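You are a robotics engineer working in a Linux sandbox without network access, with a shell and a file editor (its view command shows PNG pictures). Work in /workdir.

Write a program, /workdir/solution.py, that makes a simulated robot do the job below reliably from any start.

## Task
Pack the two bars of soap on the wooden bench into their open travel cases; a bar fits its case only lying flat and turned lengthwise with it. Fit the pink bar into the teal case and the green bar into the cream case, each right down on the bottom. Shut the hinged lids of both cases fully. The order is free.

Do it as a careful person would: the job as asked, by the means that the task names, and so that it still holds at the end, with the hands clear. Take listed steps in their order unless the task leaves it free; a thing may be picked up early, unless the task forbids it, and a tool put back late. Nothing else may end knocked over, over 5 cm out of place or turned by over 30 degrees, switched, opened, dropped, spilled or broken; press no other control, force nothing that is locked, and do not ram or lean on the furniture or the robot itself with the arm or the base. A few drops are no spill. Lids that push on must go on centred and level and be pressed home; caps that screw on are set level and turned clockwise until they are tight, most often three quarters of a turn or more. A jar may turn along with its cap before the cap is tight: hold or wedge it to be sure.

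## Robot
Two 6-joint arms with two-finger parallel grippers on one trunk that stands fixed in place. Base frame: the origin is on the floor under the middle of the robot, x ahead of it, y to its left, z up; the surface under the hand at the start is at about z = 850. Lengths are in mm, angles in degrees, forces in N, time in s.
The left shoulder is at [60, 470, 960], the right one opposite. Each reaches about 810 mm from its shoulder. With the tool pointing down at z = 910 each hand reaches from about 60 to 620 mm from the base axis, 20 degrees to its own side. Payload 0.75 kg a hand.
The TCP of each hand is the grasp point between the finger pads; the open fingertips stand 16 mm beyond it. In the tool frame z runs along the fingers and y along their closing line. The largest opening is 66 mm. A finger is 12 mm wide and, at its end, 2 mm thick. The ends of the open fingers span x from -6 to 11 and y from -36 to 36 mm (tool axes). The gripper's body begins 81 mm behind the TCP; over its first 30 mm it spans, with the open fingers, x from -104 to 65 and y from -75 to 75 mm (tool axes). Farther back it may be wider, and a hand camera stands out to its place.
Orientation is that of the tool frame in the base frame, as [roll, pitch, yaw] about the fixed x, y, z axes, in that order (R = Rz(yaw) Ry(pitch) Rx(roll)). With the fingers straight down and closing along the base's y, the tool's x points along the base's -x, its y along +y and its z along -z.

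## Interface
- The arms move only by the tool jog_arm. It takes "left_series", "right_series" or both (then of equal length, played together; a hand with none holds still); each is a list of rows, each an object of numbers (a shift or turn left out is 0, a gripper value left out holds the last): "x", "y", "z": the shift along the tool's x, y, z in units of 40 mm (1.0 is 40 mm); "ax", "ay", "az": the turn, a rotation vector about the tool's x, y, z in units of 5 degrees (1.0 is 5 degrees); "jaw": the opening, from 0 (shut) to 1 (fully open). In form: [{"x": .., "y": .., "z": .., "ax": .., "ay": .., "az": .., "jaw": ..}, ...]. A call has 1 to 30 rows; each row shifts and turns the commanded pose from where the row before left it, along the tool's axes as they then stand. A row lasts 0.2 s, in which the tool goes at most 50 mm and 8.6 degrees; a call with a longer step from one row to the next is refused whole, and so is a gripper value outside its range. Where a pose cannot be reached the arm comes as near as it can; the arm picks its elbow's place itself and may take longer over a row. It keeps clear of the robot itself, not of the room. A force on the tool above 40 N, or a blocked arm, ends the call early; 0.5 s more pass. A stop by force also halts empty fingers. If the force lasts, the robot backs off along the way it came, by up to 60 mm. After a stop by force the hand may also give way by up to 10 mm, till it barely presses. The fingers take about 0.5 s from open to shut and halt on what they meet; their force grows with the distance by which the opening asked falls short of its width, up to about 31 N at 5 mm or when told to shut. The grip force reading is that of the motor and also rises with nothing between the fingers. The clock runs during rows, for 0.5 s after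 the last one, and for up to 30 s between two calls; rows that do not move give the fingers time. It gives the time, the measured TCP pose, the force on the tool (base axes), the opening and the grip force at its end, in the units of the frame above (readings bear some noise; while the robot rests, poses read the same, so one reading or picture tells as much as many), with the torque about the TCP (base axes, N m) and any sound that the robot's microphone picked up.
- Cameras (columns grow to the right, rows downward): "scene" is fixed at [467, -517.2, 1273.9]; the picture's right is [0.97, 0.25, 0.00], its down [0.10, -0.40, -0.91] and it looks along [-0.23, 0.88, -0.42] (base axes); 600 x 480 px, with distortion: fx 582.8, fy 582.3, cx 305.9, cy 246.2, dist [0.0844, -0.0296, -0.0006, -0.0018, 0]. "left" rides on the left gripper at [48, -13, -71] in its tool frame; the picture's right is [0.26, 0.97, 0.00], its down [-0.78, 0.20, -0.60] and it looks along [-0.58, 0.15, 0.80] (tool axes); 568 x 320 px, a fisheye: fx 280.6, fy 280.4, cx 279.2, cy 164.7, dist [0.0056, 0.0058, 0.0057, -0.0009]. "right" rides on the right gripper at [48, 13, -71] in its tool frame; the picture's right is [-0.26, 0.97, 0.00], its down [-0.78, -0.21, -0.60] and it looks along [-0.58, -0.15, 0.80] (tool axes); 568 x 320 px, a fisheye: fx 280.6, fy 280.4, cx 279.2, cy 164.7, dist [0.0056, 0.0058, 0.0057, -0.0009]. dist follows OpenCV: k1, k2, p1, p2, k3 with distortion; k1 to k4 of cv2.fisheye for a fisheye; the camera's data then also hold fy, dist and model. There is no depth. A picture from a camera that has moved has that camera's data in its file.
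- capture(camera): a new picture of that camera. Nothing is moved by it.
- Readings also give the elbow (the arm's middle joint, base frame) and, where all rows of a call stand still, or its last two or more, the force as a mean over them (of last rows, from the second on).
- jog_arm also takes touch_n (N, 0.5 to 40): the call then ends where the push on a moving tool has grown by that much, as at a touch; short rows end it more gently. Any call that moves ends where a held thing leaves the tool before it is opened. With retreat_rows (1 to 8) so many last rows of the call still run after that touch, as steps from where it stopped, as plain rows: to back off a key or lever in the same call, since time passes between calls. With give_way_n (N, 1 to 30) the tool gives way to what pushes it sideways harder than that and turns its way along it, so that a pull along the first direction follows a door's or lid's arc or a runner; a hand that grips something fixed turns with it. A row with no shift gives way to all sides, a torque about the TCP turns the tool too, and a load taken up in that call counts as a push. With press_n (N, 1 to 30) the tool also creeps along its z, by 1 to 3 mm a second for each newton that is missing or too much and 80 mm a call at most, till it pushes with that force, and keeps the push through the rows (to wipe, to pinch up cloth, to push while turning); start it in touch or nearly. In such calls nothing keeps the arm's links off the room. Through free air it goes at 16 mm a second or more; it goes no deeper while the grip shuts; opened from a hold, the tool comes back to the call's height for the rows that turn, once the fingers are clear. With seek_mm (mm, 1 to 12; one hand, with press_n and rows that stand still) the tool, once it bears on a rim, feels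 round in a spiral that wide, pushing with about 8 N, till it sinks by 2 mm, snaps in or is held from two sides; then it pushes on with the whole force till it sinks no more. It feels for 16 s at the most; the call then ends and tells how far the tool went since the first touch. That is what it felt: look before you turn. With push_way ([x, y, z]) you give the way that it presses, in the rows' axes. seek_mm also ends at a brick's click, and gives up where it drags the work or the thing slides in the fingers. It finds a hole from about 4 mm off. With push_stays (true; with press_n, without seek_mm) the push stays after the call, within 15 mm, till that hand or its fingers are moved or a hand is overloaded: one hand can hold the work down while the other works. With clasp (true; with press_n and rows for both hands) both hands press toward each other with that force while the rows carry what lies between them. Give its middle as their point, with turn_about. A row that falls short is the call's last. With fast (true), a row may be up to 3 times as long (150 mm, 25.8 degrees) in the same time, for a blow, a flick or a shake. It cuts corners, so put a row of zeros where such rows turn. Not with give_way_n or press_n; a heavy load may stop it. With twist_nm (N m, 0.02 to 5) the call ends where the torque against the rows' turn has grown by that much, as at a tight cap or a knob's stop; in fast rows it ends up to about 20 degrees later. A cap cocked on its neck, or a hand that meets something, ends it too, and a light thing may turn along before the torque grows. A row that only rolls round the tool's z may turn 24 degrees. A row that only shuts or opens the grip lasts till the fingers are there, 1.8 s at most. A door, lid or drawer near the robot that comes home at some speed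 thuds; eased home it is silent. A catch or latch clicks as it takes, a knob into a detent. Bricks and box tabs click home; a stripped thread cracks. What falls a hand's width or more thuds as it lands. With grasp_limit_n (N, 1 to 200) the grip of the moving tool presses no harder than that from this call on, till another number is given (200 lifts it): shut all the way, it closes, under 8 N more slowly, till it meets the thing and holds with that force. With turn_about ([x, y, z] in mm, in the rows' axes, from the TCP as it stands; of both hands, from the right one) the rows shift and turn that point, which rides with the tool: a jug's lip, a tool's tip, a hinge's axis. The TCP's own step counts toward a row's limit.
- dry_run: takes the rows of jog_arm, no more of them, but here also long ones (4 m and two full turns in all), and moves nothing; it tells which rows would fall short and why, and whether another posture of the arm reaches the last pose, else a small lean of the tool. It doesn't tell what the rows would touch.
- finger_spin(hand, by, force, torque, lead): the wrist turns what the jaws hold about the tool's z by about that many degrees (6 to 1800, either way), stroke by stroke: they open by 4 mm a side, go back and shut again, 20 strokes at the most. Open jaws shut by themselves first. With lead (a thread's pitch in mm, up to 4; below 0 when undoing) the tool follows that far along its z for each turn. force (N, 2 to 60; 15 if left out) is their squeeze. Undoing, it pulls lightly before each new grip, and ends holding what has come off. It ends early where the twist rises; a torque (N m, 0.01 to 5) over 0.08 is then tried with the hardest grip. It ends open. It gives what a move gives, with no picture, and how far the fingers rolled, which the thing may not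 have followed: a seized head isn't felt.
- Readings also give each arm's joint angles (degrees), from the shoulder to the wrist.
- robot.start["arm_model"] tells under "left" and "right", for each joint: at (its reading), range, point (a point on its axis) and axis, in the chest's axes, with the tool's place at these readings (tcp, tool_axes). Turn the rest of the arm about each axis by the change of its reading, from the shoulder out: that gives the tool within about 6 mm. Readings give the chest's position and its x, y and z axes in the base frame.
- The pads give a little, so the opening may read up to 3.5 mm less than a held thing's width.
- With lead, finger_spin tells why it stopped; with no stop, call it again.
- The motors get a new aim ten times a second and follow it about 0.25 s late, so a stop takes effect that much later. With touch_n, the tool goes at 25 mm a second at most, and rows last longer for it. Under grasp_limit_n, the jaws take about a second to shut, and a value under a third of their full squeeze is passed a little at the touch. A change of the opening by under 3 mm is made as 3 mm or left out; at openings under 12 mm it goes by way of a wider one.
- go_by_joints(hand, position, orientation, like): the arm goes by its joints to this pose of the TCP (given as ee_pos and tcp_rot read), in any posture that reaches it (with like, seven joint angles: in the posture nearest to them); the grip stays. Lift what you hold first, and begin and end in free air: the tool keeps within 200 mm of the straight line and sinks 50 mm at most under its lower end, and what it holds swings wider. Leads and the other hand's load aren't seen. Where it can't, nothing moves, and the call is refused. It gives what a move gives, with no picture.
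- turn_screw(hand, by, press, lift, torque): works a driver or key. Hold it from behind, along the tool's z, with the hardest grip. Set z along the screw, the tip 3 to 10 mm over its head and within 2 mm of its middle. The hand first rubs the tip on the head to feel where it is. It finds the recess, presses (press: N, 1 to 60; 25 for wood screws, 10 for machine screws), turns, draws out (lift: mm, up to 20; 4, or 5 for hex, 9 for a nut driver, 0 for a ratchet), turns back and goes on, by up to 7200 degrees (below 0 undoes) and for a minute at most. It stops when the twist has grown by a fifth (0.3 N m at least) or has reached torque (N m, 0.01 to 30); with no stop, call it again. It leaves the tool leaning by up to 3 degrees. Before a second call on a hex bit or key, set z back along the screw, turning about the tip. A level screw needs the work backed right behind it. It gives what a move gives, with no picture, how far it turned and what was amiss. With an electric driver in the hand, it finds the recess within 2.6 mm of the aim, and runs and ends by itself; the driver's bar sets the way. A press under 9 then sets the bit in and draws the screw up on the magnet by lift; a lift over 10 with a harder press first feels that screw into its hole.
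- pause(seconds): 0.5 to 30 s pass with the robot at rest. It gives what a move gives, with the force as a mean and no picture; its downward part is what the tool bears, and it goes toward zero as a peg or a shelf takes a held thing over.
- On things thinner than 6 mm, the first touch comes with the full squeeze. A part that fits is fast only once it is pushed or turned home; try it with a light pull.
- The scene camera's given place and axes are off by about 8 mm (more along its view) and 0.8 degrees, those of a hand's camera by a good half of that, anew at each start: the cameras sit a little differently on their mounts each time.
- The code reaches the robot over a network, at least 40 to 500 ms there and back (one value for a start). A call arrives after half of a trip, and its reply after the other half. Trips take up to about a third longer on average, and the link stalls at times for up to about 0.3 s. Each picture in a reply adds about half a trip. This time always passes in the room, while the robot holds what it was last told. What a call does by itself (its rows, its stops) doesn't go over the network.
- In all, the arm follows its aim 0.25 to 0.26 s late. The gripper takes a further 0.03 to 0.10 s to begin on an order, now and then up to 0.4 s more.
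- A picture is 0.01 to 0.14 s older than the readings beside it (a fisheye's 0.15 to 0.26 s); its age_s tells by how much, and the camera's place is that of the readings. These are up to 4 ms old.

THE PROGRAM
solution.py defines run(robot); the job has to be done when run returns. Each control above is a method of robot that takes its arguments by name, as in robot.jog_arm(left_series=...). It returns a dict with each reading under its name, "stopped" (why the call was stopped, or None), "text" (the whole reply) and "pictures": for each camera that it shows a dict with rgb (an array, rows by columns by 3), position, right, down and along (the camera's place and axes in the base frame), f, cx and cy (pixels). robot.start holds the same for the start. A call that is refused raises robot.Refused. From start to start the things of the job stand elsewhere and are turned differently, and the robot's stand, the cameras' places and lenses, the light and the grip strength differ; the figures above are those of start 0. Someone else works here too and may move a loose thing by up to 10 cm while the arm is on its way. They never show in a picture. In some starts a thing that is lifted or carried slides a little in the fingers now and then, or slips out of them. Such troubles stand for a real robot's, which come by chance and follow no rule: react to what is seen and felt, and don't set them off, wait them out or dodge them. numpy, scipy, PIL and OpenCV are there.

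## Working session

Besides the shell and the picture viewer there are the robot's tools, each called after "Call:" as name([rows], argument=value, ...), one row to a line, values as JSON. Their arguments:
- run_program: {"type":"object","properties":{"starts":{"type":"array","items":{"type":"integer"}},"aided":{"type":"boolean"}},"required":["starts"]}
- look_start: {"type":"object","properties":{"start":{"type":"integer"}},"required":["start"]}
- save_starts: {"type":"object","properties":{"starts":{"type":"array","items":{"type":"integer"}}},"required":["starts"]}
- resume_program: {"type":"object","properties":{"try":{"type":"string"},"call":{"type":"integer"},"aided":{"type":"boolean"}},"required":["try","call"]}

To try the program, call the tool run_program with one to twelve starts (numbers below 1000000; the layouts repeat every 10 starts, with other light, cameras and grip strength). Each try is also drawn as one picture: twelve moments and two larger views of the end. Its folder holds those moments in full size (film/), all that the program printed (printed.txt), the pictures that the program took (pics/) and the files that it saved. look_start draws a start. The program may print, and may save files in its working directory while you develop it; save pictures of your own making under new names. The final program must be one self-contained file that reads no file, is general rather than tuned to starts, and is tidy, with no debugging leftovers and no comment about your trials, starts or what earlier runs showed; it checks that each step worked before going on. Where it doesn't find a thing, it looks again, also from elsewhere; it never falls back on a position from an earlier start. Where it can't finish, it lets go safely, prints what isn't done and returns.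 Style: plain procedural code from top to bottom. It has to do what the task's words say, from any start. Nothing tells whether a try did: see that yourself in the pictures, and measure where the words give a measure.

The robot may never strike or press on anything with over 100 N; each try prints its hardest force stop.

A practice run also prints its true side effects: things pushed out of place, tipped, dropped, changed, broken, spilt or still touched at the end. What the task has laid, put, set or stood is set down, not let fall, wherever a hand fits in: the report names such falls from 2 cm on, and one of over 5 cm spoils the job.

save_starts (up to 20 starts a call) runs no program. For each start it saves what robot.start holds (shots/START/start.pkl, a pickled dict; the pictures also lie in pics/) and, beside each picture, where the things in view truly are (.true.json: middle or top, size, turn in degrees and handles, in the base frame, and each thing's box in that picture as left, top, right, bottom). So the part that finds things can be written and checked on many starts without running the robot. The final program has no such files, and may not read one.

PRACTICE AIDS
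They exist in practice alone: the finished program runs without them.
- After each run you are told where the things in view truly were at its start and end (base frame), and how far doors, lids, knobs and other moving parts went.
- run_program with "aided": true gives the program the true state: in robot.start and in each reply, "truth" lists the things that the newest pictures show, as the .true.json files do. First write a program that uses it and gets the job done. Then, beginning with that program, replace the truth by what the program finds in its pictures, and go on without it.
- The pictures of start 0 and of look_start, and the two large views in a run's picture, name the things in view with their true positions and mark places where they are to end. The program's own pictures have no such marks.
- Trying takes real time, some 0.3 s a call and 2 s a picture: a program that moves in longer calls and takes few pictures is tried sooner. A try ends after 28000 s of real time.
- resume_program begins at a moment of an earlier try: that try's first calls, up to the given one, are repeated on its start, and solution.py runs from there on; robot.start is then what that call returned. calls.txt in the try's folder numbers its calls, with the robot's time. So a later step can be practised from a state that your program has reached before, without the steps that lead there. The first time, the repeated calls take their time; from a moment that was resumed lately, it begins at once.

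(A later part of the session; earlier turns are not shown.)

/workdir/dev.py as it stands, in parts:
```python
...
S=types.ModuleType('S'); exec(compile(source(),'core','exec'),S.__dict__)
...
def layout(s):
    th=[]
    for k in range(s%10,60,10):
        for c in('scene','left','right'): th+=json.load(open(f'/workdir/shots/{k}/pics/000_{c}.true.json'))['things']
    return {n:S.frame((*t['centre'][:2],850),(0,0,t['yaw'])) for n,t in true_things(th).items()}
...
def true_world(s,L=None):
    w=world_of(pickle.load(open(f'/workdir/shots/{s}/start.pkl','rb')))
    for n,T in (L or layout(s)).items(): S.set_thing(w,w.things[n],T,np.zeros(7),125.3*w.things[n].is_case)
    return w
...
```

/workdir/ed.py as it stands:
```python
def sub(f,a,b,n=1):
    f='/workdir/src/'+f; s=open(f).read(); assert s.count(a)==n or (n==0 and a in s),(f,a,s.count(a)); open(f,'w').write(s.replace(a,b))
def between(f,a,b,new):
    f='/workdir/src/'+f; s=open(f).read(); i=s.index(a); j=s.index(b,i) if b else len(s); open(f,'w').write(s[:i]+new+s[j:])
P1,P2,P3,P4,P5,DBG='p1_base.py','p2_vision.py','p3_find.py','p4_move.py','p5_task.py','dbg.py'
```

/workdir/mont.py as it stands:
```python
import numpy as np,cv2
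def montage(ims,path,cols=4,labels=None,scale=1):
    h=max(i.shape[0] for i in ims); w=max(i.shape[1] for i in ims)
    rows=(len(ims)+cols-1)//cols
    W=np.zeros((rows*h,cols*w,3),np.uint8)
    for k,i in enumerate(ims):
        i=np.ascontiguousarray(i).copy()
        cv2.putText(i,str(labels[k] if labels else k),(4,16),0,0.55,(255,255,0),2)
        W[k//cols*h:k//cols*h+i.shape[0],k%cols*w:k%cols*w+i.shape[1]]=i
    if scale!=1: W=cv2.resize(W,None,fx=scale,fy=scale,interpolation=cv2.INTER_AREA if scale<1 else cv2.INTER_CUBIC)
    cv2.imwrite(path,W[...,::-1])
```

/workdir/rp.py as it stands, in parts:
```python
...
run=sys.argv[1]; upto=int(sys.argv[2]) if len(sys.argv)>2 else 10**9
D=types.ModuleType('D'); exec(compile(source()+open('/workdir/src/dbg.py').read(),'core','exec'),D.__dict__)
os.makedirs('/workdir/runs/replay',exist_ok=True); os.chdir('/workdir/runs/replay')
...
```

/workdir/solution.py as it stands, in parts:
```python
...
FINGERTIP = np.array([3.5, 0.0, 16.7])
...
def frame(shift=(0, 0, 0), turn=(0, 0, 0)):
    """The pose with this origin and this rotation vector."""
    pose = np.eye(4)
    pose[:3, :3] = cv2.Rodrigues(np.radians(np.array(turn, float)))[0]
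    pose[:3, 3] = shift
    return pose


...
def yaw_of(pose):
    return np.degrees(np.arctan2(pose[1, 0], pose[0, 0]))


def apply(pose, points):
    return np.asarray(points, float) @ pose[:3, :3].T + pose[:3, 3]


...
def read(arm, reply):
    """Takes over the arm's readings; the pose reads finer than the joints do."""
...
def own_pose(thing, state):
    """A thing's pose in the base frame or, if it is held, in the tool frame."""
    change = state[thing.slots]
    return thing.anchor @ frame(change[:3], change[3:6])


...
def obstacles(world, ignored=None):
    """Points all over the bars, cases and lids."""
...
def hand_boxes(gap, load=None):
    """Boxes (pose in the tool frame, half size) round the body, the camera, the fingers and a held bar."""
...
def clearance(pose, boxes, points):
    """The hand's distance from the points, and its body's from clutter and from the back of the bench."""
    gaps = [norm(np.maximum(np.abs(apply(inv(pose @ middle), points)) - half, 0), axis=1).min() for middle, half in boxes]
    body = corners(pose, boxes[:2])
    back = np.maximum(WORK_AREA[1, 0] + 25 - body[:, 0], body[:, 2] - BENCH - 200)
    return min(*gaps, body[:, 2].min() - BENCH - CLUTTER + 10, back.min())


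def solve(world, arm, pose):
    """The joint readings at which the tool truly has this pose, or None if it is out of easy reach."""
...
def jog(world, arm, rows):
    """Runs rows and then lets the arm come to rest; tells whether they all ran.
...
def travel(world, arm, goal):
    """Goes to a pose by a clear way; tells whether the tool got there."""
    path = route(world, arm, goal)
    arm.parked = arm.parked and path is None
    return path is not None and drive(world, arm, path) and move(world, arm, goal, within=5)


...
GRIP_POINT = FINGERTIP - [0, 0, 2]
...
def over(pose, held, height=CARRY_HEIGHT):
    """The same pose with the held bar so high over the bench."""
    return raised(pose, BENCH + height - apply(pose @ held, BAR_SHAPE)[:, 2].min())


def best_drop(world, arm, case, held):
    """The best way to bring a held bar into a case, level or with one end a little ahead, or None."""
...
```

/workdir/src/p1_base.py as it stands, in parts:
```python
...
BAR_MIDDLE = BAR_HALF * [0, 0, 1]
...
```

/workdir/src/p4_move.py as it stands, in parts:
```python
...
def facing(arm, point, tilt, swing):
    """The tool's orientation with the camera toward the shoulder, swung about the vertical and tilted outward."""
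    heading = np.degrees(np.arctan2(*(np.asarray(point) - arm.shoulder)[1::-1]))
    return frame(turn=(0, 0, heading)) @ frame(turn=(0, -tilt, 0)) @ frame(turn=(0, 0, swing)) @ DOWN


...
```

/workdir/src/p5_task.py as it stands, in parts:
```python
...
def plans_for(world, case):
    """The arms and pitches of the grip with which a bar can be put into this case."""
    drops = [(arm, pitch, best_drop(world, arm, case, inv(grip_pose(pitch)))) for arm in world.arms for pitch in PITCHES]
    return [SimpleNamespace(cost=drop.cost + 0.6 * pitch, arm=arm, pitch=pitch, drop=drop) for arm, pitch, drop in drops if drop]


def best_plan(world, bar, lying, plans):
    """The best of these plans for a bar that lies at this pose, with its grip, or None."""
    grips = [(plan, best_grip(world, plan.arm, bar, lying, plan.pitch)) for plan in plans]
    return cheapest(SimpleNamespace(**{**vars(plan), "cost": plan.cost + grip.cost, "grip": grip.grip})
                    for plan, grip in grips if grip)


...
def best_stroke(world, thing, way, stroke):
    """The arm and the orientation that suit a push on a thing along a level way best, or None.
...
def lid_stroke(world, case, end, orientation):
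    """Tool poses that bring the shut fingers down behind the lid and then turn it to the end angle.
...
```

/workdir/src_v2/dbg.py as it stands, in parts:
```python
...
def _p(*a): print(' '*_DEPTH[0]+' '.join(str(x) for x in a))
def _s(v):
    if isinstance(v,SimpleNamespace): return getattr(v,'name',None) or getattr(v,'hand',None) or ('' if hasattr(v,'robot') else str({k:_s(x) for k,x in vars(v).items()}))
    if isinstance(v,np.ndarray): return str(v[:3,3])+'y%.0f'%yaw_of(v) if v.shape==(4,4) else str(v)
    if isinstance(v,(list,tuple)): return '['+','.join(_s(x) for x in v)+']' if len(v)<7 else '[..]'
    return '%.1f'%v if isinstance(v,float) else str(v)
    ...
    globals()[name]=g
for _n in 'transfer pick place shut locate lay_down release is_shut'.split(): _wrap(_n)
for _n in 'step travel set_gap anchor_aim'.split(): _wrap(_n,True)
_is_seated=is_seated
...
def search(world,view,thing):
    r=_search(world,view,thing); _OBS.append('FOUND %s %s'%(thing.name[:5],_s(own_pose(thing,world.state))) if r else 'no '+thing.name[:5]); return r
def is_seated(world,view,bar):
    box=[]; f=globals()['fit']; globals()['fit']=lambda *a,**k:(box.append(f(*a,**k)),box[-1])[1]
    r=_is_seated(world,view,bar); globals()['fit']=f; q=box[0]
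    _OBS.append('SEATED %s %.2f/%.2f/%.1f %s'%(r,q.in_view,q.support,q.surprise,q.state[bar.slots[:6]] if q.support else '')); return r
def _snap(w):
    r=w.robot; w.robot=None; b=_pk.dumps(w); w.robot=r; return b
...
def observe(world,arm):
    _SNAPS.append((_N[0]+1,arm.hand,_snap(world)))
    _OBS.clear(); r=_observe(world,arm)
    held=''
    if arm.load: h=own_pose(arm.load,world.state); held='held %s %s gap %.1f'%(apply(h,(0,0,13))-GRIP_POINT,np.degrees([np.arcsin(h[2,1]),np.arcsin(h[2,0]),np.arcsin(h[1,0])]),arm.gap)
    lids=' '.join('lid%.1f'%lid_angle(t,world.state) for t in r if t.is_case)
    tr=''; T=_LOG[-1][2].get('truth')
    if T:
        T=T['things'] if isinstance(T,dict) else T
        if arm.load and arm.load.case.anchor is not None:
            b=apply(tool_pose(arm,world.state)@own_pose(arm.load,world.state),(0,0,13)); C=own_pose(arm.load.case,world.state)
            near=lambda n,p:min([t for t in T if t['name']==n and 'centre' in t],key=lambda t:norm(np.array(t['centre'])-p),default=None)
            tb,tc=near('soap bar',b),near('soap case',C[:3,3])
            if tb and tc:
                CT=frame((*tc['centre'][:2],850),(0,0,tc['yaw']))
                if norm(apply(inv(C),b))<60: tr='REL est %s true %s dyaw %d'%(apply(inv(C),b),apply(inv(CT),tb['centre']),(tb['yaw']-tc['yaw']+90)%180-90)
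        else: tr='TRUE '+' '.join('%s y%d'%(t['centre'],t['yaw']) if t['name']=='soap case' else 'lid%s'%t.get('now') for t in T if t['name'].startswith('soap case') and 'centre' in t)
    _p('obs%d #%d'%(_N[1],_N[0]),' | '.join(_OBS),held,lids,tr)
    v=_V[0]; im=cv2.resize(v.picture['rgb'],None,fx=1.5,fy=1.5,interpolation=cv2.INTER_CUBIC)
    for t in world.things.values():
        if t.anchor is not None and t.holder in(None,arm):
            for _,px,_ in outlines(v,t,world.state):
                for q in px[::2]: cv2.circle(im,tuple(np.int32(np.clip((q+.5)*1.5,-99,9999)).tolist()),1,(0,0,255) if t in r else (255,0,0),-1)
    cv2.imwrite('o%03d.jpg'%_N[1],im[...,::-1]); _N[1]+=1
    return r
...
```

```bash
cd /workdir && python3 - <<'E'
from ed import *
between(DBG,'def is_seated(world,view,bar):','def _snap(w):','''def is_seated(world,bar):
    r=_is_seated(world,bar)
    if bar.anchor is not None and bar.case.anchor is not None and bar.handled:
        q=inv(own_pose(bar.case,world.state))@own_pose(bar,world.state); _p('SEATED',r,q[:3,3],np.degrees(np.arcsin([q[2,1],q[2,0],q[1,0]])))
    return r
''')
sub(DBG,'-GRIP_POINT,','-FINGERTIP,')
sub(DBG,"'transfer pick place shut locate lay_down release is_shut'","'transfer pick place shut locate lay_down release nudge look_over begin_stroke'")
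sub(DBG,"""def _s(v):
""","""def _s(v):
    if callable(v): return 'f'
""")
sub(DBG,"""'FOUND %s %s'%(thing.name[:5],_s(own_pose(thing,world.state)))""","""'FOUND %s %s %s'%(thing.name[:5],_s(own_pose(thing,world.state)),np.degrees(np.arcsin(own_pose(thing,world.state)[2,1::-1])))""")
sub(DBG,"""        else: tr='TRUE '+""","""        elif any(t.handled and not t.is_case and t.holder is None for t in r):
            for t in r:
                if t.handled and not t.is_case and t.holder is None:
                    P=own_pose(t,world.state); b=apply(P,BAR_MIDDLE); tb=min([x for x in T if x['name']=='soap bar' and 'centre' in x],key=lambda x:norm(np.array(x['centre'])-b),default={})
                    tr+='BAR %s y%.0f %s true %s y%s '%(b,yaw_of(P),np.degrees(np.arcsin(P[2,1::-1])),tb.get('centre'),tb.get('yaw'))
        else: tr='TRUE '+""")
open('src/dbg.py','a').write('''_FAULT='@FAULT@'
_place=place; _HIT={}
def place(world,arm,bar,approach):
    key=(id(world),bar.name)
    if _FAULT and key not in _HIT and arm.load:
        _HIT[key]=1
        rng=np.random.default_rng(int(world.robot.start['pictures']['left']['rgb'].sum())+len(bar.name))
        case=bar.case; held=own_pose(bar,world.state); drop=best_drop(world,arm,case,held); C=own_pose(case,world.state)
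        if _FAULT=='move':
            a=rng.uniform(0,6.28); case.anchor=frame(rng.uniform(30,95)*np.array([np.cos(a),np.sin(a),0]))@case.anchor@frame(turn=(0,0,rng.uniform(-15,15)))
            _p('FAULT move',_s(C),'->',_s(own_pose(case,world.state)))
        if _FAULT in('drop','side') and drop:
            for _ in range(40):
                d=np.array([rng.uniform(-8,8),-rng.uniform(5,55),0]) if rng.random()<.65 else np.array([rng.choice([-1,1])*rng.uniform(8,70),-rng.uniform(0,20),0])
                turn=(0,0,rng.normal(0,10))
                if _FAULT=='side': d=np.array([rng.uniform(-60,60),-rng.uniform(100,130),0]); turn=(rng.choice([-1,1])*rng.uniform(38,45),0,rng.uniform(-90,90))
                goal=over(C@frame(d,turn)@inv(C)@drop.pose,held,55 if _FAULT=='side' else 45)
                if solve(world,arm,goal) is not None and clearance(goal,hand_boxes(60),obstacles(world))>3 and travel(world,arm,goal): break
            _p('FAULT drop',d,turn); observe(world,arm)
            jog(world,arm,[{'jaw':62/66},{}]); jog(world,arm,[{'z':-.6},{'jaw':0},{}]); arm.aim=None
    return _place(world,arm,bar,approach)
''')
E
cat > build.sh <<'E'
#!/bin/bash
cd /workdir
if [ "$1" = final ]; then cat src/p*.py > solution.py; else cat src/p*.py src/dbg.py | sed "s/@FAULT@/$1/" > solution.py; fi
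python3 -c "import ast;ast.parse(open('solution.py').read())" && wc -l solution.py
E
./build.sh; cat a11.py; cat t2.py
```

```text
1409 solution.py
from dev import *
for s in range(10):
    L=layout(s); w=true_world(s,L)
    for bn,cn in S.PAIRS:
        case=w.things[cn]; bar=w.things[bn]; t=time.time()
        p=S.best_plan(w,bar,L[bn],S.drop_options(w,case)); t1=time.time()
        bar.anchor=None
        y=S.best_stroke(w,case,80); w.state[case.slots[6]]=80; z=S.best_stroke(w,case,0)
        f=lambda y:'%s c%.0f tilt %.0f lean %.0f'%(y.arm.hand,y.cost,np.degrees(np.arccos(-y.orientation[2,2])),np.degrees(np.arcsin(y.orientation[:3,2]@L[cn][:3,1])))
        print(s,cn,p and (p.arm.hand,p.pitch,round(p.cost),int(np.round(np.degrees(np.arcsin(p.drop.way[2,0]))))),'%.1fs'%(t1-t),'|',y and f(y),'|',z and f(z),'%.1fs'%(time.time()-t1))
        w.state[case.slots[6]]=0
case=w.things['teal case']; w.state[case.slots[6]]=125.3
for end in(80,0):
    print(np.array([S.apply(np.linalg.inv(L['teal case'])@p,S.FINGERTIP)[1:] for p in S.lid_stroke(w,case,S.facing(w.arms[0],L['teal case'][:3,3],0,0),end)]).T.round(0)); w.state[case.slots[6]]=80
from dev import *
L=[layout(s) for s in range(10)]
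rows=[]; cur=[]
of=S.filling
def fl(view,thing,state,colour,hidden):
    f=of(view,thing,state,colour,hidden); P=S.own_pose(thing,state); T=cur[0][thing.name]
    d=np.linalg.norm((P-T)[:3,3]); dy=(S.yaw_of(P)-S.yaw_of(T)+180)%360-180
    if not thing.is_case: dy=(dy+90)%180-90
    rows.append((thing.name,d<70 and abs(dy)<15,f,last[0].support,last[0].in_view,d,dy,cur[1],cur[2])); return f
S.filling=fl
last=[0]; ofit=S.fit
def ft(*a,**k): last[0]=ofit(*a,**k); return last[0]
S.fit=ft
wrong=[];n=0
for s in range(60):
    st=pickle.load(open(f'shots/{s}/start.pkl','rb'))
    for i in(0,1):
        w=world_of(st); arm=w.arms[i]; cur[:]=[L[s%10],s,arm.hand]
        v=S.make_view(arm,st['pictures'][arm.hand]); S.calibrate_camera(w,v)
        for name in ('pink bar','teal case','green bar','cream case'):
            t=w.things[name]
            if S.search(w,v,t):
                n+=1; P=S.own_pose(t,w.state); T=L[s%10][name]; dy=(S.yaw_of(P)-S.yaw_of(T)+180)%360-180
                if not t.is_case: dy=(dy+90)%180-90
                if np.linalg.norm((P-T)[:3,3])>70 or abs(dy)>15: wrong.append((s,arm.hand,name,P[:3,3],dy))
print(n,wrong)
for n in ('pink bar','green bar','teal case','cream case'):
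    g=np.array([r[2:5] for r in rows if r[0]==n and r[1]]); print(n,len(g),'fill',np.percentile(g[:,0],[0,5,25,50]),'sup',np.percentile(g[:,1],[0,5,25,50]),'sum',np.percentile(g[:,0]+g[:,1],[0,5,25,50]))
    for r in sorted([r for r in rows if r[0]==n and not r[1]],key=lambda r:-r[2]-r[3])[:5]: print('    wrong',np.array(r[2:7]),r[7:])
```

```bash
cd /workdir && cat > a11.py <<'E'
from dev import *
from functools import partial
for s in range(10):
    L=layout(s); w=true_world(s,L)
    for bn,cn in S.PAIRS:
        case=w.things[cn]; bar=w.things[bn]; t=time.time()
        p=S.best_plan(w,bar,L[bn],S.plans_for(w,case)); t1=time.time()
        bar.anchor=None; b=L[cn][:3,1]
        y=S.best_stroke(w,case,-b,partial(S.lid_stroke,w,case,80)); w.state[case.slots[6]]=80; z=S.best_stroke(w,case,-b,partial(S.lid_stroke,w,case,0))
        f=lambda y:'%s c%.0f tilt %.0f lean %.0f'%(y.arm.hand,y.cost,np.degrees(np.arccos(-y.orientation[2,2])),np.degrees(np.arcsin(y.orientation[:3,2]@b)))
        print(s,cn,p and (p.arm.hand,p.pitch,round(p.cost),int(np.round(np.degrees(np.arcsin(p.drop.way[2,0]))))),'%.1fs'%(t1-t),'|',y and f(y),'|',z and f(z),'%.1fs'%(time.time()-t1))
        w.state[case.slots[6]]=0
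case=w.things['teal case']; w.state[case.slots[6]]=125.3
for end in(80,0):
    print(np.array([S.apply(np.linalg.inv(L['teal case'])@p,S.FINGERTIP)[1:] for p in S.lid_stroke(w,case,end,S.facing(w.arms[0],L['teal case'][:3,3],0,0))]).T.round(0)); w.state[case.slots[6]]=80
E
(python3 t2.py > t2.out 2>&1 &) ; python3 a11.py; sleep 100; cat t2.out
```

```text
0 teal case ('left', 0, 1, 0) 0.4s | left c2 tilt 0 lean 0 | left c0 tilt 0 lean 0 0.7s
0 cream case ('right', 20, 14, 0) 0.7s | left c0 tilt 0 lean 0 | left c3 tilt 10 lean -10 1.2s
1 teal case ('left', 0, 0, 0) 0.4s | left c0 tilt 0 lean 0 | left c0 tilt 0 lean 0 0.8s
1 cream case ('right', 30, 26, 0) 0.2s | left c6 tilt 20 lean -18 | left c9 tilt 30 lean -27 1.0s
2 teal case ('left', 0, 0, 0) 0.5s | left c0 tilt 0 lean 0 | left c0 tilt 0 lean 0 1.2s
2 cream case ('right', 0, 8, 0) 0.4s | left c9 tilt 30 lean -24 | right c7 tilt 10 lean 8 1.2s
3 teal case ('left', 0, 5, 0) 0.3s | left c6 tilt 10 lean 2 | left c4 tilt 10 lean 2 0.7s
3 cream case ('right', 10, 6, 0) 0.2s | left c3 tilt 10 lean -10 | right c7 tilt 20 lean 2 1.0s
4 teal case ('left', 0, 0, 0) 0.4s | left c0 tilt 0 lean 0 | left c0 tilt 0 lean 0 0.9s
4 cream case ('right', 15, 9, 0) 0.5s | right c3 tilt 10 lean -8 | right c5 tilt 10 lean -8 1.2s
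5 teal case ('left', 0, 8, 0) 0.4s | left c2 tilt 0 lean 0 | left c2 tilt 0 lean 0 0.7s
5 cream case ('left', 30, 36, 0) 0.5s | right c15 tilt 40 lean -1 | right c12 tilt 40 lean -1 0.8s
6 teal case ('left', 15, 9, 0) 0.3s | left c3 tilt 10 lean -7 | left c6 tilt 20 lean -14 1.1s
6 cream case ('right', 0, 0, 0) 0.4s | right c16 tilt 20 lean 16 | right c7 tilt 10 lean 8 0.7s
7 teal case ('left', 0, 2, 0) 0.5s | right c8 tilt 20 lean -10 | left c4 tilt 0 lean 0 1.0s
7 cream case ('right', 0, 0, 0) 0.4s | right c0 tilt 0 lean 0 | right c0 tilt 0 lean 0 1.3s
8 teal case ('left', 25, 31, 0) 0.5s | left c0 tilt 0 lean 0 | left c0 tilt 0 lean 0 1.1s
8 cream case ('right', 0, 14, 0) 0.5s | right c0 tilt 0 lean 0 | right c3 tilt 10 lean -10 1.4s
9 teal case ('left', 5, 3, 0) 0.6s | left c0 tilt 0 lean 0 | left c3 tilt 10 lean -8 1.3s
9 cream case ('right', 0, 0, 0) 0.4s | right c0 tilt 0 lean 0 | right c0 tilt 0 lean 0 1.0s
[[109. 109. 102.  98.  93.  88.  84.  79.  73.  68.  63.  57.  52.  47.  43.  38.]
 [101.  51.  51.  56.  60.  64.  67.  71.  74.  77.  80.  83.  86.  86.  87.  86.]]
[[ 45.  45.  38.  30.  22.  16.  10.   5.  -0.  -5.  -9. -13. -16. -19. -21. -23.]
 [118.  88.  86.  86.  85.  83.  81.  78.  74.  70.  66.  61.  56.  50.  44.  39.]]
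```

Call:
run_program(starts=[15,25,26,27,28,29], aided=true)

```text
start 15: the program ran to its end; ended at 224 s after 139 calls; force stops 0; side effects: none; picture: runs/014_start15/film.png
truly, at the start (base frame, mm): soap bar middle [390.0, 311.0, 863.0], turned -154.0 degrees; soap case top [535.0, 209.0, 854.0], turned 7.0 degrees; soap case lid middle [528.0, 262.0, 905.0], turned to 125.3 degrees (shut 0.0, open 130.0); soap bar middle [450.0, -44.0, 863.0], turned 158.0 degrees; soap case lid middle [523.0, 49.0, 905.0], turned to 125.3 degrees (shut 0.0, open 130.0); soap case middle [535.0, 209.0, 865.0], turned 7.0 degrees; soap case middle [481.0, 82.0, 865.0], turned -129.0 degrees; vitamin tablet middle [584.0, 319.0, 857.0], turned -90.0 degrees; vitamin tablet middle [584.0, 299.0, 857.0], turned -90.0 degrees; vitamin tablet middle [584.0, 279.0, 857.0], turned -90.0 degrees; tablet dish middle [595.0, 299.0, 857.0], turned -90.0 degrees; vitamin tablet middle [606.0, 319.0, 857.0], turned -90.0 degrees; vitamin tablet middle [606.0, 299.0, 857.0], turned -90.0 degrees; vitamin tablet middle [606.0, 279.0, 857.0], turned -90.0 degrees; rechargeable battery middle [581.0, 535.0, 861.0], turned 180.0 degrees; yellow wednesday lid middle [683.0, 299.0, 872.0], turned to -0.0 degrees (shut 0.0, open 115.0)
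truly, at the end (base frame, mm): soap bar middle [538.0, 207.0, 867.0], turned -173.0 degrees; soap case top [535.0, 209.0, 854.0], turned 7.0 degrees; soap case lid middle [535.0, 208.0, 884.0], turned to -0.0 degrees (shut 0.0, open 130.0); soap bar middle [480.0, 83.0, 867.0], turned 51.0 degrees; soap case top [481.0, 83.0, 854.0], turned -129.0 degrees; soap case lid middle [480.0, 83.0, 884.0], turned to -0.0 degrees (shut 0.0, open 130.0); rinse cup middle [610.0, -460.0, 893.0], turned -90.0 degrees; vitamin tablet middle [584.0, 319.0, 857.0], turned -90.0 degrees; nail brush middle [610.0, -350.0, 867.0], turned 5.0 degrees; vitamin tablet middle [584.0, 299.0, 857.0], turned -90.0 degrees; vitamin tablet middle [584.0, 279.0, 857.0], turned -90.0 degrees; vitamin tablet middle [606.0, 319.0, 857.0], turned -90.0 degrees; tablet dish middle [595.0, 299.0, 857.0], turned -90.0 degrees; soap case middle [535.0, 209.0, 865.0], turned 7.0 degrees; vitamin tablet middle [606.0, 299.0, 857.0], turned -90.0 degrees; vitamin tablet middle [606.0, 279.0, 857.0], turned -90.0 degrees
truly, parts that move: soap case lid turns from 0 (shut) to 130 (open) degrees: 125.3 at the start, 79.7 to 126.2 on the way, 79.7 at the end; soap case lid turns from 0 (shut) to 130 (open) degrees: 125.3 at the start, 82 to 125.3 on the way, 82 at the end; yellow wednesday lid turns from 0 (shut) to 115 (open) degrees: -0 at the start, -0 to -0 on the way, -0 at the end; yellow tuesday lid turns from 0 (shut) to 115 (open) degrees: -0 at the start, -0 to -0 on the way, -0 at the end; yellow friday lid turns from 0 (shut) to 115 (open) degrees: -0 at the start, -0 to -0 on the way, -0 at the end; first aid drawer slides from 0 (shut) to 328 (open) mm: 0 at the start, 0 to 0 on the way,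 0 at the end; yellow saturday lid turns from 0 (shut) to 115 (open) degrees: -0 at the start, -0 to -0 on the way, -0 at the end; yellow sunday lid turns from 0 (shut) to 115 (open) degrees: -0 at the start, -0 to -0 on the way, -0 at the end
cpu 17 calls 139 clock 223.8

start 25: the program ran to its end; ended at 230 s after 131 calls; force stops 0; side effects: none; picture: runs/014_start25/film.png
truly, at the start (base frame, mm): soap bar middle [390.0, 311.0, 863.0], turned -154.0 degrees; soap case top [535.0, 209.0, 854.0], turned 7.0 degrees; soap case lid middle [528.0, 262.0, 905.0], turned to 125.3 degrees (shut 0.0, open 130.0); soap bar middle [450.0, -44.0, 863.0], turned 157.0 degrees; soap case lid middle [523.0, 48.0, 905.0], turned to 125.3 degrees (shut 0.0, open 130.0); soap case middle [481.0, 82.0, 865.0], turned -129.0 degrees; soap case middle [535.0, 209.0, 865.0], turned 7.0 degrees; sponge middle [610.0, -260.0, 866.0]; vitamin tablet middle [584.0, 279.0, 857.0], turned -90.0 degrees; crusher lever middle [705.0, -100.0, 968.0], turned to 85.0 degrees (shut 0.0, open 85.0); vitamin tablet middle [584.0, 299.0, 857.0], turned -90.0 degrees; tablet dish middle [595.0, 299.0, 857.0], turned -90.0 degrees; vitamin tablet middle [606.0, 279.0, 857.0], turned -90.0 degrees
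truly, at the end (base frame, mm): soap bar middle [535.0, 209.0, 867.0], turned 8.0 degrees; soap case top [535.0, 209.0, 854.0], turned 7.0 degrees; soap case lid middle [535.0, 208.0, 884.0], turned to -0.0 degrees (shut 0.0, open 130.0); soap bar middle [477.0, 83.0, 867.0], turned 50.0 degrees; soap case top [478.0, 82.0, 854.0], turned -130.0 degrees; soap case lid middle [477.0, 82.0, 884.0], turned to -0.0 degrees (shut 0.0, open 130.0); rinse cup middle [610.0, -460.0, 893.0], turned -90.0 degrees; vitamin tablet middle [584.0, 319.0, 857.0], turned -90.0 degrees; nail brush middle [610.0, -350.0, 867.0], turned 5.0 degrees; vitamin tablet middle [584.0, 299.0, 857.0], turned -90.0 degrees; vitamin tablet middle [584.0, 279.0, 857.0], turned -90.0 degrees; soap case middle [535.0, 209.0, 865.0], turned 7.0 degrees; vitamin tablet middle [606.0, 319.0, 857.0], turned -90.0 degrees; tablet dish middle [595.0, 299.0, 857.0], turned -90.0 degrees; vitamin tablet middle [606.0, 299.0, 857.0], turned -90.0 degrees; vitamin tablet middle [606.0, 279.0, 857.0], turned -90.0 degrees
truly, parts that move: soap case lid turns from 0 (shut) to 130 (open) degrees: 125.3 at the start, -0 to 125.3 on the way, -0 at the end; soap case lid turns from 0 (shut) to 130 (open) degrees: 125.3 at the start, 125.3 to 125.3 on the way, 125.3 at the end; crusher lever turns from 0 (shut) to 85 (open) degrees: 85 at the start, 85 to 85 on the way, 85 at the end; yellow friday lid turns from 0 (shut) to 115 (open) degrees: -0 at the start, -0 to -0 on the way, -0 at the end; yellow saturday lid turns from 0 (shut) to 115 (open) degrees: -0 at the start, -0 to -0 on the way, -0 at the end; yellow thursday lid turns from 0 (shut) to 115 (open) degrees: -0 at the start, -0 to -0 on the way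, -0 at the end; yellow sunday lid turns from 0 (shut) to 115 (open) degrees: -0 at the start, -0 to -0 on the way, -0 at the end; first aid drawer slides from 0 (shut) to 328 (open) mm: 0 at the start, 0 to 0 on the way, 0 at the end
cpu 14 calls 131 clock 230.1

start 26: the program ran to its end; ended at 293 s after 149 calls; force stops 0; side effects: none; picture: runs/014_start26/film.png
truly, at the start (base frame, mm): soap bar middle [345.0, 292.0, 863.0], turned 134.0 degrees; soap case top [460.0, 42.0, 854.0], turned 88.0 degrees; soap case lid middle [406.0, 44.0, 905.0], turned to 125.3 degrees (shut 0.0, open 130.0); soap bar middle [313.0, -197.0, 863.0], turned 56.0 degrees; soap case top [433.0, -107.0, 854.0], turned -83.0 degrees; soap case lid middle [486.0, -101.0, 905.0], turned to 125.3 degrees (shut 0.0, open 130.0); soap case middle [460.0, 42.0, 865.0], turned 88.0 degrees; soap case middle [433.0, -107.0, 865.0], turned -83.0 degrees; vitamin tablet middle [534.0, 99.0, 857.0], turned -90.0 degrees; vitamin tablet middle [534.0, 79.0, 857.0], turned -90.0 degrees; vitamin tablet middle [534.0, 59.0, 857.0], turned -90.0 degrees; tablet dish middle [545.0, 79.0, 857.0], turned -90.0 degrees; vitamin tablet middle [556.0, 99.0, 857.0], turned -90.0 degrees; vitamin tablet middle [556.0, 79.0, 857.0], turned -90.0 degrees; vitamin tablet middle [556.0, 59.0, 857.0], turned -90.0 degrees; sponge middle [560.0, -260.0, 866.0]
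truly, at the end (base frame, mm): soap case top [459.0, 42.0, 854.0], turned 88.0 degrees; soap case lid middle [460.0, 42.0, 884.0], turned to -0.0 degrees (shut 0.0, open 130.0); soap case top [432.0, -107.0, 854.0], turned -83.0 degrees; soap case lid middle [432.0, -107.0, 884.0], turned to -0.0 degrees (shut 0.0, open 130.0); rinse cup middle [560.0, -460.0, 893.0], turned -90.0 degrees; rechargeable battery middle [531.0, 535.0, 861.0], turned 180.0 degrees; nail brush middle [560.0, -350.0, 867.0], turned 5.0 degrees; rechargeable battery middle [552.0, 535.0, 861.0], turned 180.0 degrees; cell dish middle [562.0, 535.0, 858.0], turned -90.0 degrees; rechargeable battery middle [573.0, 535.0, 861.0], turned 180.0 degrees; rechargeable battery middle [594.0, 535.0, 861.0], turned 180.0 degrees; sponge middle [560.0, -260.0, 866.0]; measuring jug middle [571.0, 701.0, 913.0], turned -30.0 degrees; soap case middle [432.0, -107.0, 865.0], turned -83.0 degrees
truly, parts that move: soap case lid turns from 0 (shut) to 130 (open) degrees: 125.3 at the start, -0 to 125.3 on the way, -0 at the end; soap case lid turns from 0 (shut) to 130 (open) degrees: 125.3 at the start, 80.8 to 125.3 on the way, 80.8 at the end; crusher lever turns from 0 (shut) to 85 (open) degrees: 85 at the start, 85 to 85 on the way, 85 at the end; yellow tuesday lid turns from 0 (shut) to 115 (open) degrees: -0 at the start, -0 to -0 on the way, -0 at the end; yellow wednesday lid turns from 0 (shut) to 115 (open) degrees: -0 at the start, -0 to -0 on the way, -0 at the end; yellow monday lid turns from 0 (shut) to 115 (open) degrees: -0 at the start, -0 to -0 on the way, -0 at the end; yellow thursday lid turns from 0 (shut) to 115 (open) degrees: -0 at the start, -0 to -0 on the way, -0 at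 the end; soap case lid turns from 0 (shut) to 130 (open) degrees: 125.3 at the start, 125.3 to 125.3 on the way, 125.3 at the end
STOPPED #25 stopped in row 9 (left hand): the held thing left the tool; the commanded pose is now the measured one
cpu 18 calls 149 clock 293.1

start 27: the program ran to its end; ended at 199 s after 128 calls; force stops 0; side effects: none; picture: runs/014_start27/film.png
truly, at the start (base frame, mm): soap bar middle [291.0, 217.0, 863.0], turned 166.0 degrees; soap case top [357.0, 74.0, 854.0], turned -149.0 degrees; soap case lid middle [385.0, 28.0, 905.0], turned to 125.3 degrees (shut 0.0, open 130.0); soap bar middle [313.0, -262.0, 863.0], turned 31.0 degrees; soap case top [337.0, -104.0, 854.0], turned 21.0 degrees; soap case lid middle [317.0, -54.0, 905.0], turned to 125.3 degrees (shut 0.0, open 130.0); soap case middle [357.0, 74.0, 865.0], turned -149.0 degrees; vitamin tablet middle [491.0, 150.0, 857.0], turned -90.0 degrees; soap case middle [337.0, -104.0, 865.0], turned 21.0 degrees; vitamin tablet middle [491.0, 130.0, 857.0], turned -90.0 degrees; vitamin tablet middle [491.0, 110.0, 857.0], turned -90.0 degrees; tablet dish middle [502.0, 130.0, 857.0], turned -90.0 degrees; vitamin tablet middle [513.0, 150.0, 857.0], turned -90.0 degrees; vitamin tablet middle [513.0, 130.0, 857.0], turned -90.0 degrees; vitamin tablet middle [513.0, 110.0, 857.0], turned -90.0 degrees; yellow tuesday lid middle [590.0, 160.0, 872.0], turned to -0.0 degrees (shut 0.0, open 115.0)
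truly, at the end (base frame, mm): soap bar middle [357.0, 74.0, 867.0], turned -149.0 degrees; soap case top [357.0, 74.0, 854.0], turned -149.0 degrees; soap case lid middle [357.0, 74.0, 884.0], turned to -0.0 degrees (shut 0.0, open 130.0); soap bar middle [335.0, -102.0, 867.0], turned 22.0 degrees; soap case top [337.0, -103.0, 854.0], turned 21.0 degrees; soap case lid middle [337.0, -104.0, 884.0], turned to 0.1 degrees (shut 0.0, open 130.0); rinse cup middle [560.0, -460.0, 893.0], turned -90.0 degrees; nail brush middle [560.0, -350.0, 867.0], turned 5.0 degrees; sponge middle [560.0, -260.0, 866.0]; soap case middle [337.0, -103.0, 865.0], turned 21.0 degrees; vitamin tablet middle [491.0, 150.0, 857.0], turned -90.0 degrees; vitamin tablet middle [513.0, 150.0, 857.0], turned -90.0 degrees; vitamin tablet middle [491.0, 130.0, 857.0], turned -90.0 degrees; soap case middle [357.0, 74.0, 865.0], turned -149.0 degrees
truly, parts that move: soap case lid turns from 0 (shut) to 130 (open) degrees: 125.3 at the start, 125.3 to 125.3 on the way, 125.3 at the end; soap case lid turns from 0 (shut) to 130 (open) degrees: 125.3 at the start, 0.1 to 126.3 on the way, 0.1 at the end; yellow tuesday lid turns from 0 (shut) to 115 (open) degrees: -0 at the start, -0 to -0 on the way, -0 at the end; crusher lever turns from 0 (shut) to 85 (open) degrees: 85 at the start, 85 to 85 on the way, 85 at the end; yellow saturday lid turns from 0 (shut) to 115 (open) degrees: -0 at the start, -0 to -0 on the way, -0 at the end; first aid drawer slides from 0 (shut) to 328 (open) mm: 0 at the start, 0 to 0 on the way, 0 at the end; yellow monday lid turns from 0 (shut) to 115 (open) degrees: -0 at the start, -0 to -0 on the way, -0 at the end; yellow wednesday lid turns from 0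 (shut) to 115 (open) degrees: -0 at the start, -0 to -0 on the way, -0 at the end
cpu 16 calls 128 clock 198.9

start 28: the program ran to its end; ended at 377 s after 195 calls; force stops 0; side effects: none; picture: runs/014_start28/film.png
truly, at the start (base frame, mm): soap bar middle [316.0, 199.0, 863.0], turned 12.0 degrees; soap case top [414.0, 97.0, 854.0], turned 68.0 degrees; soap case lid middle [364.0, 117.0, 905.0], turned to 125.3 degrees (shut 0.0, open 130.0); soap bar middle [319.0, -208.0, 863.0], turned 93.0 degrees; soap case top [436.0, -44.0, 854.0], turned 147.0 degrees; soap case lid middle [407.0, -89.0, 905.0], turned to 125.3 degrees (shut 0.0, open 130.0); soap case middle [414.0, 97.0, 865.0], turned 68.0 degrees; soap case middle [436.0, -44.0, 865.0], turned 147.0 degrees; vitamin tablet middle [534.0, 119.0, 857.0], turned -90.0 degrees; vitamin tablet middle [534.0, 99.0, 857.0], turned -90.0 degrees; vitamin tablet middle [534.0, 79.0, 857.0], turned -90.0 degrees; tablet dish middle [545.0, 99.0, 857.0], turned -90.0 degrees; vitamin tablet middle [556.0, 119.0, 857.0], turned -90.0 degrees; vitamin tablet middle [556.0, 99.0, 857.0], turned -90.0 degrees; vitamin tablet middle [556.0, 79.0, 857.0], turned -90.0 degrees; sponge middle [560.0, -260.0, 866.0]
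truly, at the end (base frame, mm): soap bar middle [432.0, 89.0, 867.0], turned -106.0 degrees; soap case top [433.0, 88.0, 854.0], turned 72.0 degrees; soap case lid middle [434.0, 88.0, 884.0], turned to -0.0 degrees (shut 0.0, open 130.0); soap bar middle [436.0, -44.0, 867.0], turned 149.0 degrees; soap case top [436.0, -45.0, 854.0], turned 147.0 degrees; soap case lid middle [436.0, -44.0, 884.0], turned to -0.0 degrees (shut 0.0, open 130.0); rinse cup middle [560.0, -460.0, 893.0], turned -90.0 degrees; nail brush middle [560.0, -350.0, 867.0], turned 5.0 degrees; sponge middle [560.0, -260.0, 866.0]
truly, parts that move: soap case lid turns from 0 (shut) to 130 (open) degrees: 125.3 at the start, 125.3 to 125.3 on the way, 125.3 at the end; soap case lid turns from 0 (shut) to 130 (open) degrees: 125.3 at the start, 125.3 to 125.3 on the way, 125.3 at the end; crusher lever turns from 0 (shut) to 85 (open) degrees: 85 at the start, 85 to 85 on the way, 85 at the end; yellow sunday lid turns from 0 (shut) to 115 (open) degrees: -0 at the start, -0 to -0 on the way, -0 at the end; yellow monday lid turns from 0 (shut) to 115 (open) degrees: -0 at the start, -0 to -0 on the way, -0 at the end; yellow tuesday lid turns from 0 (shut) to 115 (open) degrees: -0 at the start, -0 to -0 on the way, -0 at the end; first aid drawer slides from 0 (shut) to 328 (open) mm: 0 at the start, 0 to 0 on the way, 0 at the end; soap case lid turns from 0 (shut) to 130 (open) degrees: 125.3 at the start, 125.3 to 125.3 on the way, 125.3 at the end
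STOPPED #35 stopped in row 7 (left hand): the held thing left the tool; the commanded pose is now the measured one
cpu 428 calls 195 clock 377.3

start 29: the program ran to its end; ended at 196 s after 124 calls; force stops 0; side effects: none; picture: runs/014_start29/film.png
truly, at the start (base frame, mm): soap bar middle [269.0, 244.0, 863.0], turned -8.0 degrees; soap case top [410.0, 27.0, 854.0], turned 3.0 degrees; soap case lid middle [407.0, 81.0, 905.0], turned to 125.3 degrees (shut 0.0, open 130.0); soap bar middle [254.0, -260.0, 863.0], turned -78.0 degrees; soap case top [351.0, -136.0, 854.0], turned 99.0 degrees; soap case lid middle [298.0, -145.0, 905.0], turned to 125.3 degrees (shut 0.0, open 130.0); vitamin tablet middle [417.0, 110.0, 857.0], turned -90.0 degrees; vitamin tablet middle [417.0, 130.0, 857.0], turned -90.0 degrees; vitamin tablet middle [417.0, 150.0, 857.0], turned -90.0 degrees; soap case middle [410.0, 27.0, 865.0], turned 3.0 degrees; tablet dish middle [428.0, 130.0, 857.0], turned -90.0 degrees; vitamin tablet middle [439.0, 110.0, 857.0], turned -90.0 degrees; vitamin tablet middle [439.0, 130.0, 857.0], turned -90.0 degrees; vitamin tablet middle [439.0, 150.0, 857.0], turned -90.0 degrees; soap case middle [351.0, -136.0, 865.0], turned 99.0 degrees; yellow thursday lid middle [516.0, 100.0, 872.0], turned to -0.0 degrees (shut 0.0, open 115.0)
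truly, at the end (base frame, mm): soap bar middle [411.0, 27.0, 867.0], turned 3.0 degrees; soap case top [410.0, 27.0, 854.0], turned 3.0 degrees; soap case lid middle [410.0, 26.0, 884.0], turned to -0.0 degrees (shut 0.0, open 130.0); soap case top [351.0, -137.0, 854.0], turned 99.0 degrees; soap case lid middle [352.0, -137.0, 884.0], turned to -0.0 degrees (shut 0.0, open 130.0); rinse cup middle [560.0, -460.0, 893.0], turned -90.0 degrees; rechargeable battery middle [531.0, 535.0, 861.0], turned 180.0 degrees; nail brush middle [560.0, -350.0, 867.0], turned 5.0 degrees; rechargeable battery middle [552.0, 535.0, 861.0], turned 180.0 degrees; cell dish middle [562.0, 535.0, 858.0], turned -90.0 degrees; rechargeable battery middle [573.0, 535.0, 861.0], turned 180.0 degrees; soap case middle [351.0, -137.0, 865.0], turned 99.0 degrees; sponge middle [560.0, -260.0, 866.0]; rechargeable battery middle [594.0, 535.0, 861.0], turned 180.0 degrees; vitamin tablet middle [417.0, 150.0, 857.0], turned -90.0 degrees; vitamin tablet middle [439.0, 150.0, 857.0], turned -90.0 degrees
truly, parts that move: soap case lid turns from 0 (shut) to 130 (open) degrees: 125.3 at the start, 80.3 to 125.3 on the way, 80.3 at the end; soap case lid turns from 0 (shut) to 130 (open) degrees: 125.3 at the start, 125.3 to 125.8 on the way, 125.8 at the end; yellow thursday lid turns from 0 (shut) to 115 (open) degrees: -0 at the start, -0 to -0 on the way, -0 at the end; yellow sunday lid turns from 0 (shut) to 115 (open) degrees: -0 at the start, -0 to -0 on the way, -0 at the end; yellow saturday lid turns from 0 (shut) to 115 (open) degrees: -0 at the start, -0 to -0 on the way, -0 at the end; yellow monday lid turns from 0 (shut) to 115 (open) degrees: -0 at the start, -0 to -0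 on the way, -0 at the end; yellow friday lid turns from 0 (shut) to 115 (open) degrees: -0 at the start, -0 to -0 on the way, -0 at the end; yellow tuesday lid turns from 0 (shut) to 115 (open) degrees: -0 at the start, -0 to -0 on the way, -0 at the end
cpu 14 calls 124 clock 196.0
```

```bash
cd /workdir && cat t2.out
```

```text
265 []
pink bar 209 fill [0.8  0.94 0.99 1.  ] sup [0.81 0.96 1.   1.  ] sum [1.8  1.92 1.98 1.99]
    wrong [  0.72   0.7    1.   133.5  -88.03] (57, 'right')
green bar 199 fill [0.77 0.84 0.94 0.95] sup [0.81 0.96 1.   1.  ] sum [1.76 1.8  1.92 1.95]
teal case 114 fill [0.72 0.88 0.95 0.97] sup [0.55 0.72 0.93 0.97] sum [1.26 1.64 1.87 1.94]
    wrong [   0.84    0.84    0.62   15.42 -176.76] (10, 'right')
    wrong [   0.83    0.84    0.62   11.66 -177.57] (10, 'right')
    wrong [  0.89   0.67   0.72 110.32 -85.41] (18, 'left')
    wrong [  0.92   0.61   0.63  32.9  -91.44] (42, 'left')
    wrong [   0.77    0.75    1.     48.53 -178.07] (50, 'left')
cream case 96 fill [0.62 0.83 0.91 0.94] sup [0.59 0.81 0.92 0.96] sum [1.4  1.67 1.84 1.9 ]
    wrong [  0.67   0.89   0.9    9.06 178.56] (14, 'left')
    wrong [   0.66    0.87    1.     13.64 -179.79] (46, 'right')
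    wrong [  0.67   0.81   0.99  17.61 179.58] (6, 'right')
    wrong [   0.64    0.84    0.62   19.31 -175.04] (58, 'left')
    wrong [   0.62    0.83    0.76    9.5  -179.1 ] (34, 'left')
```

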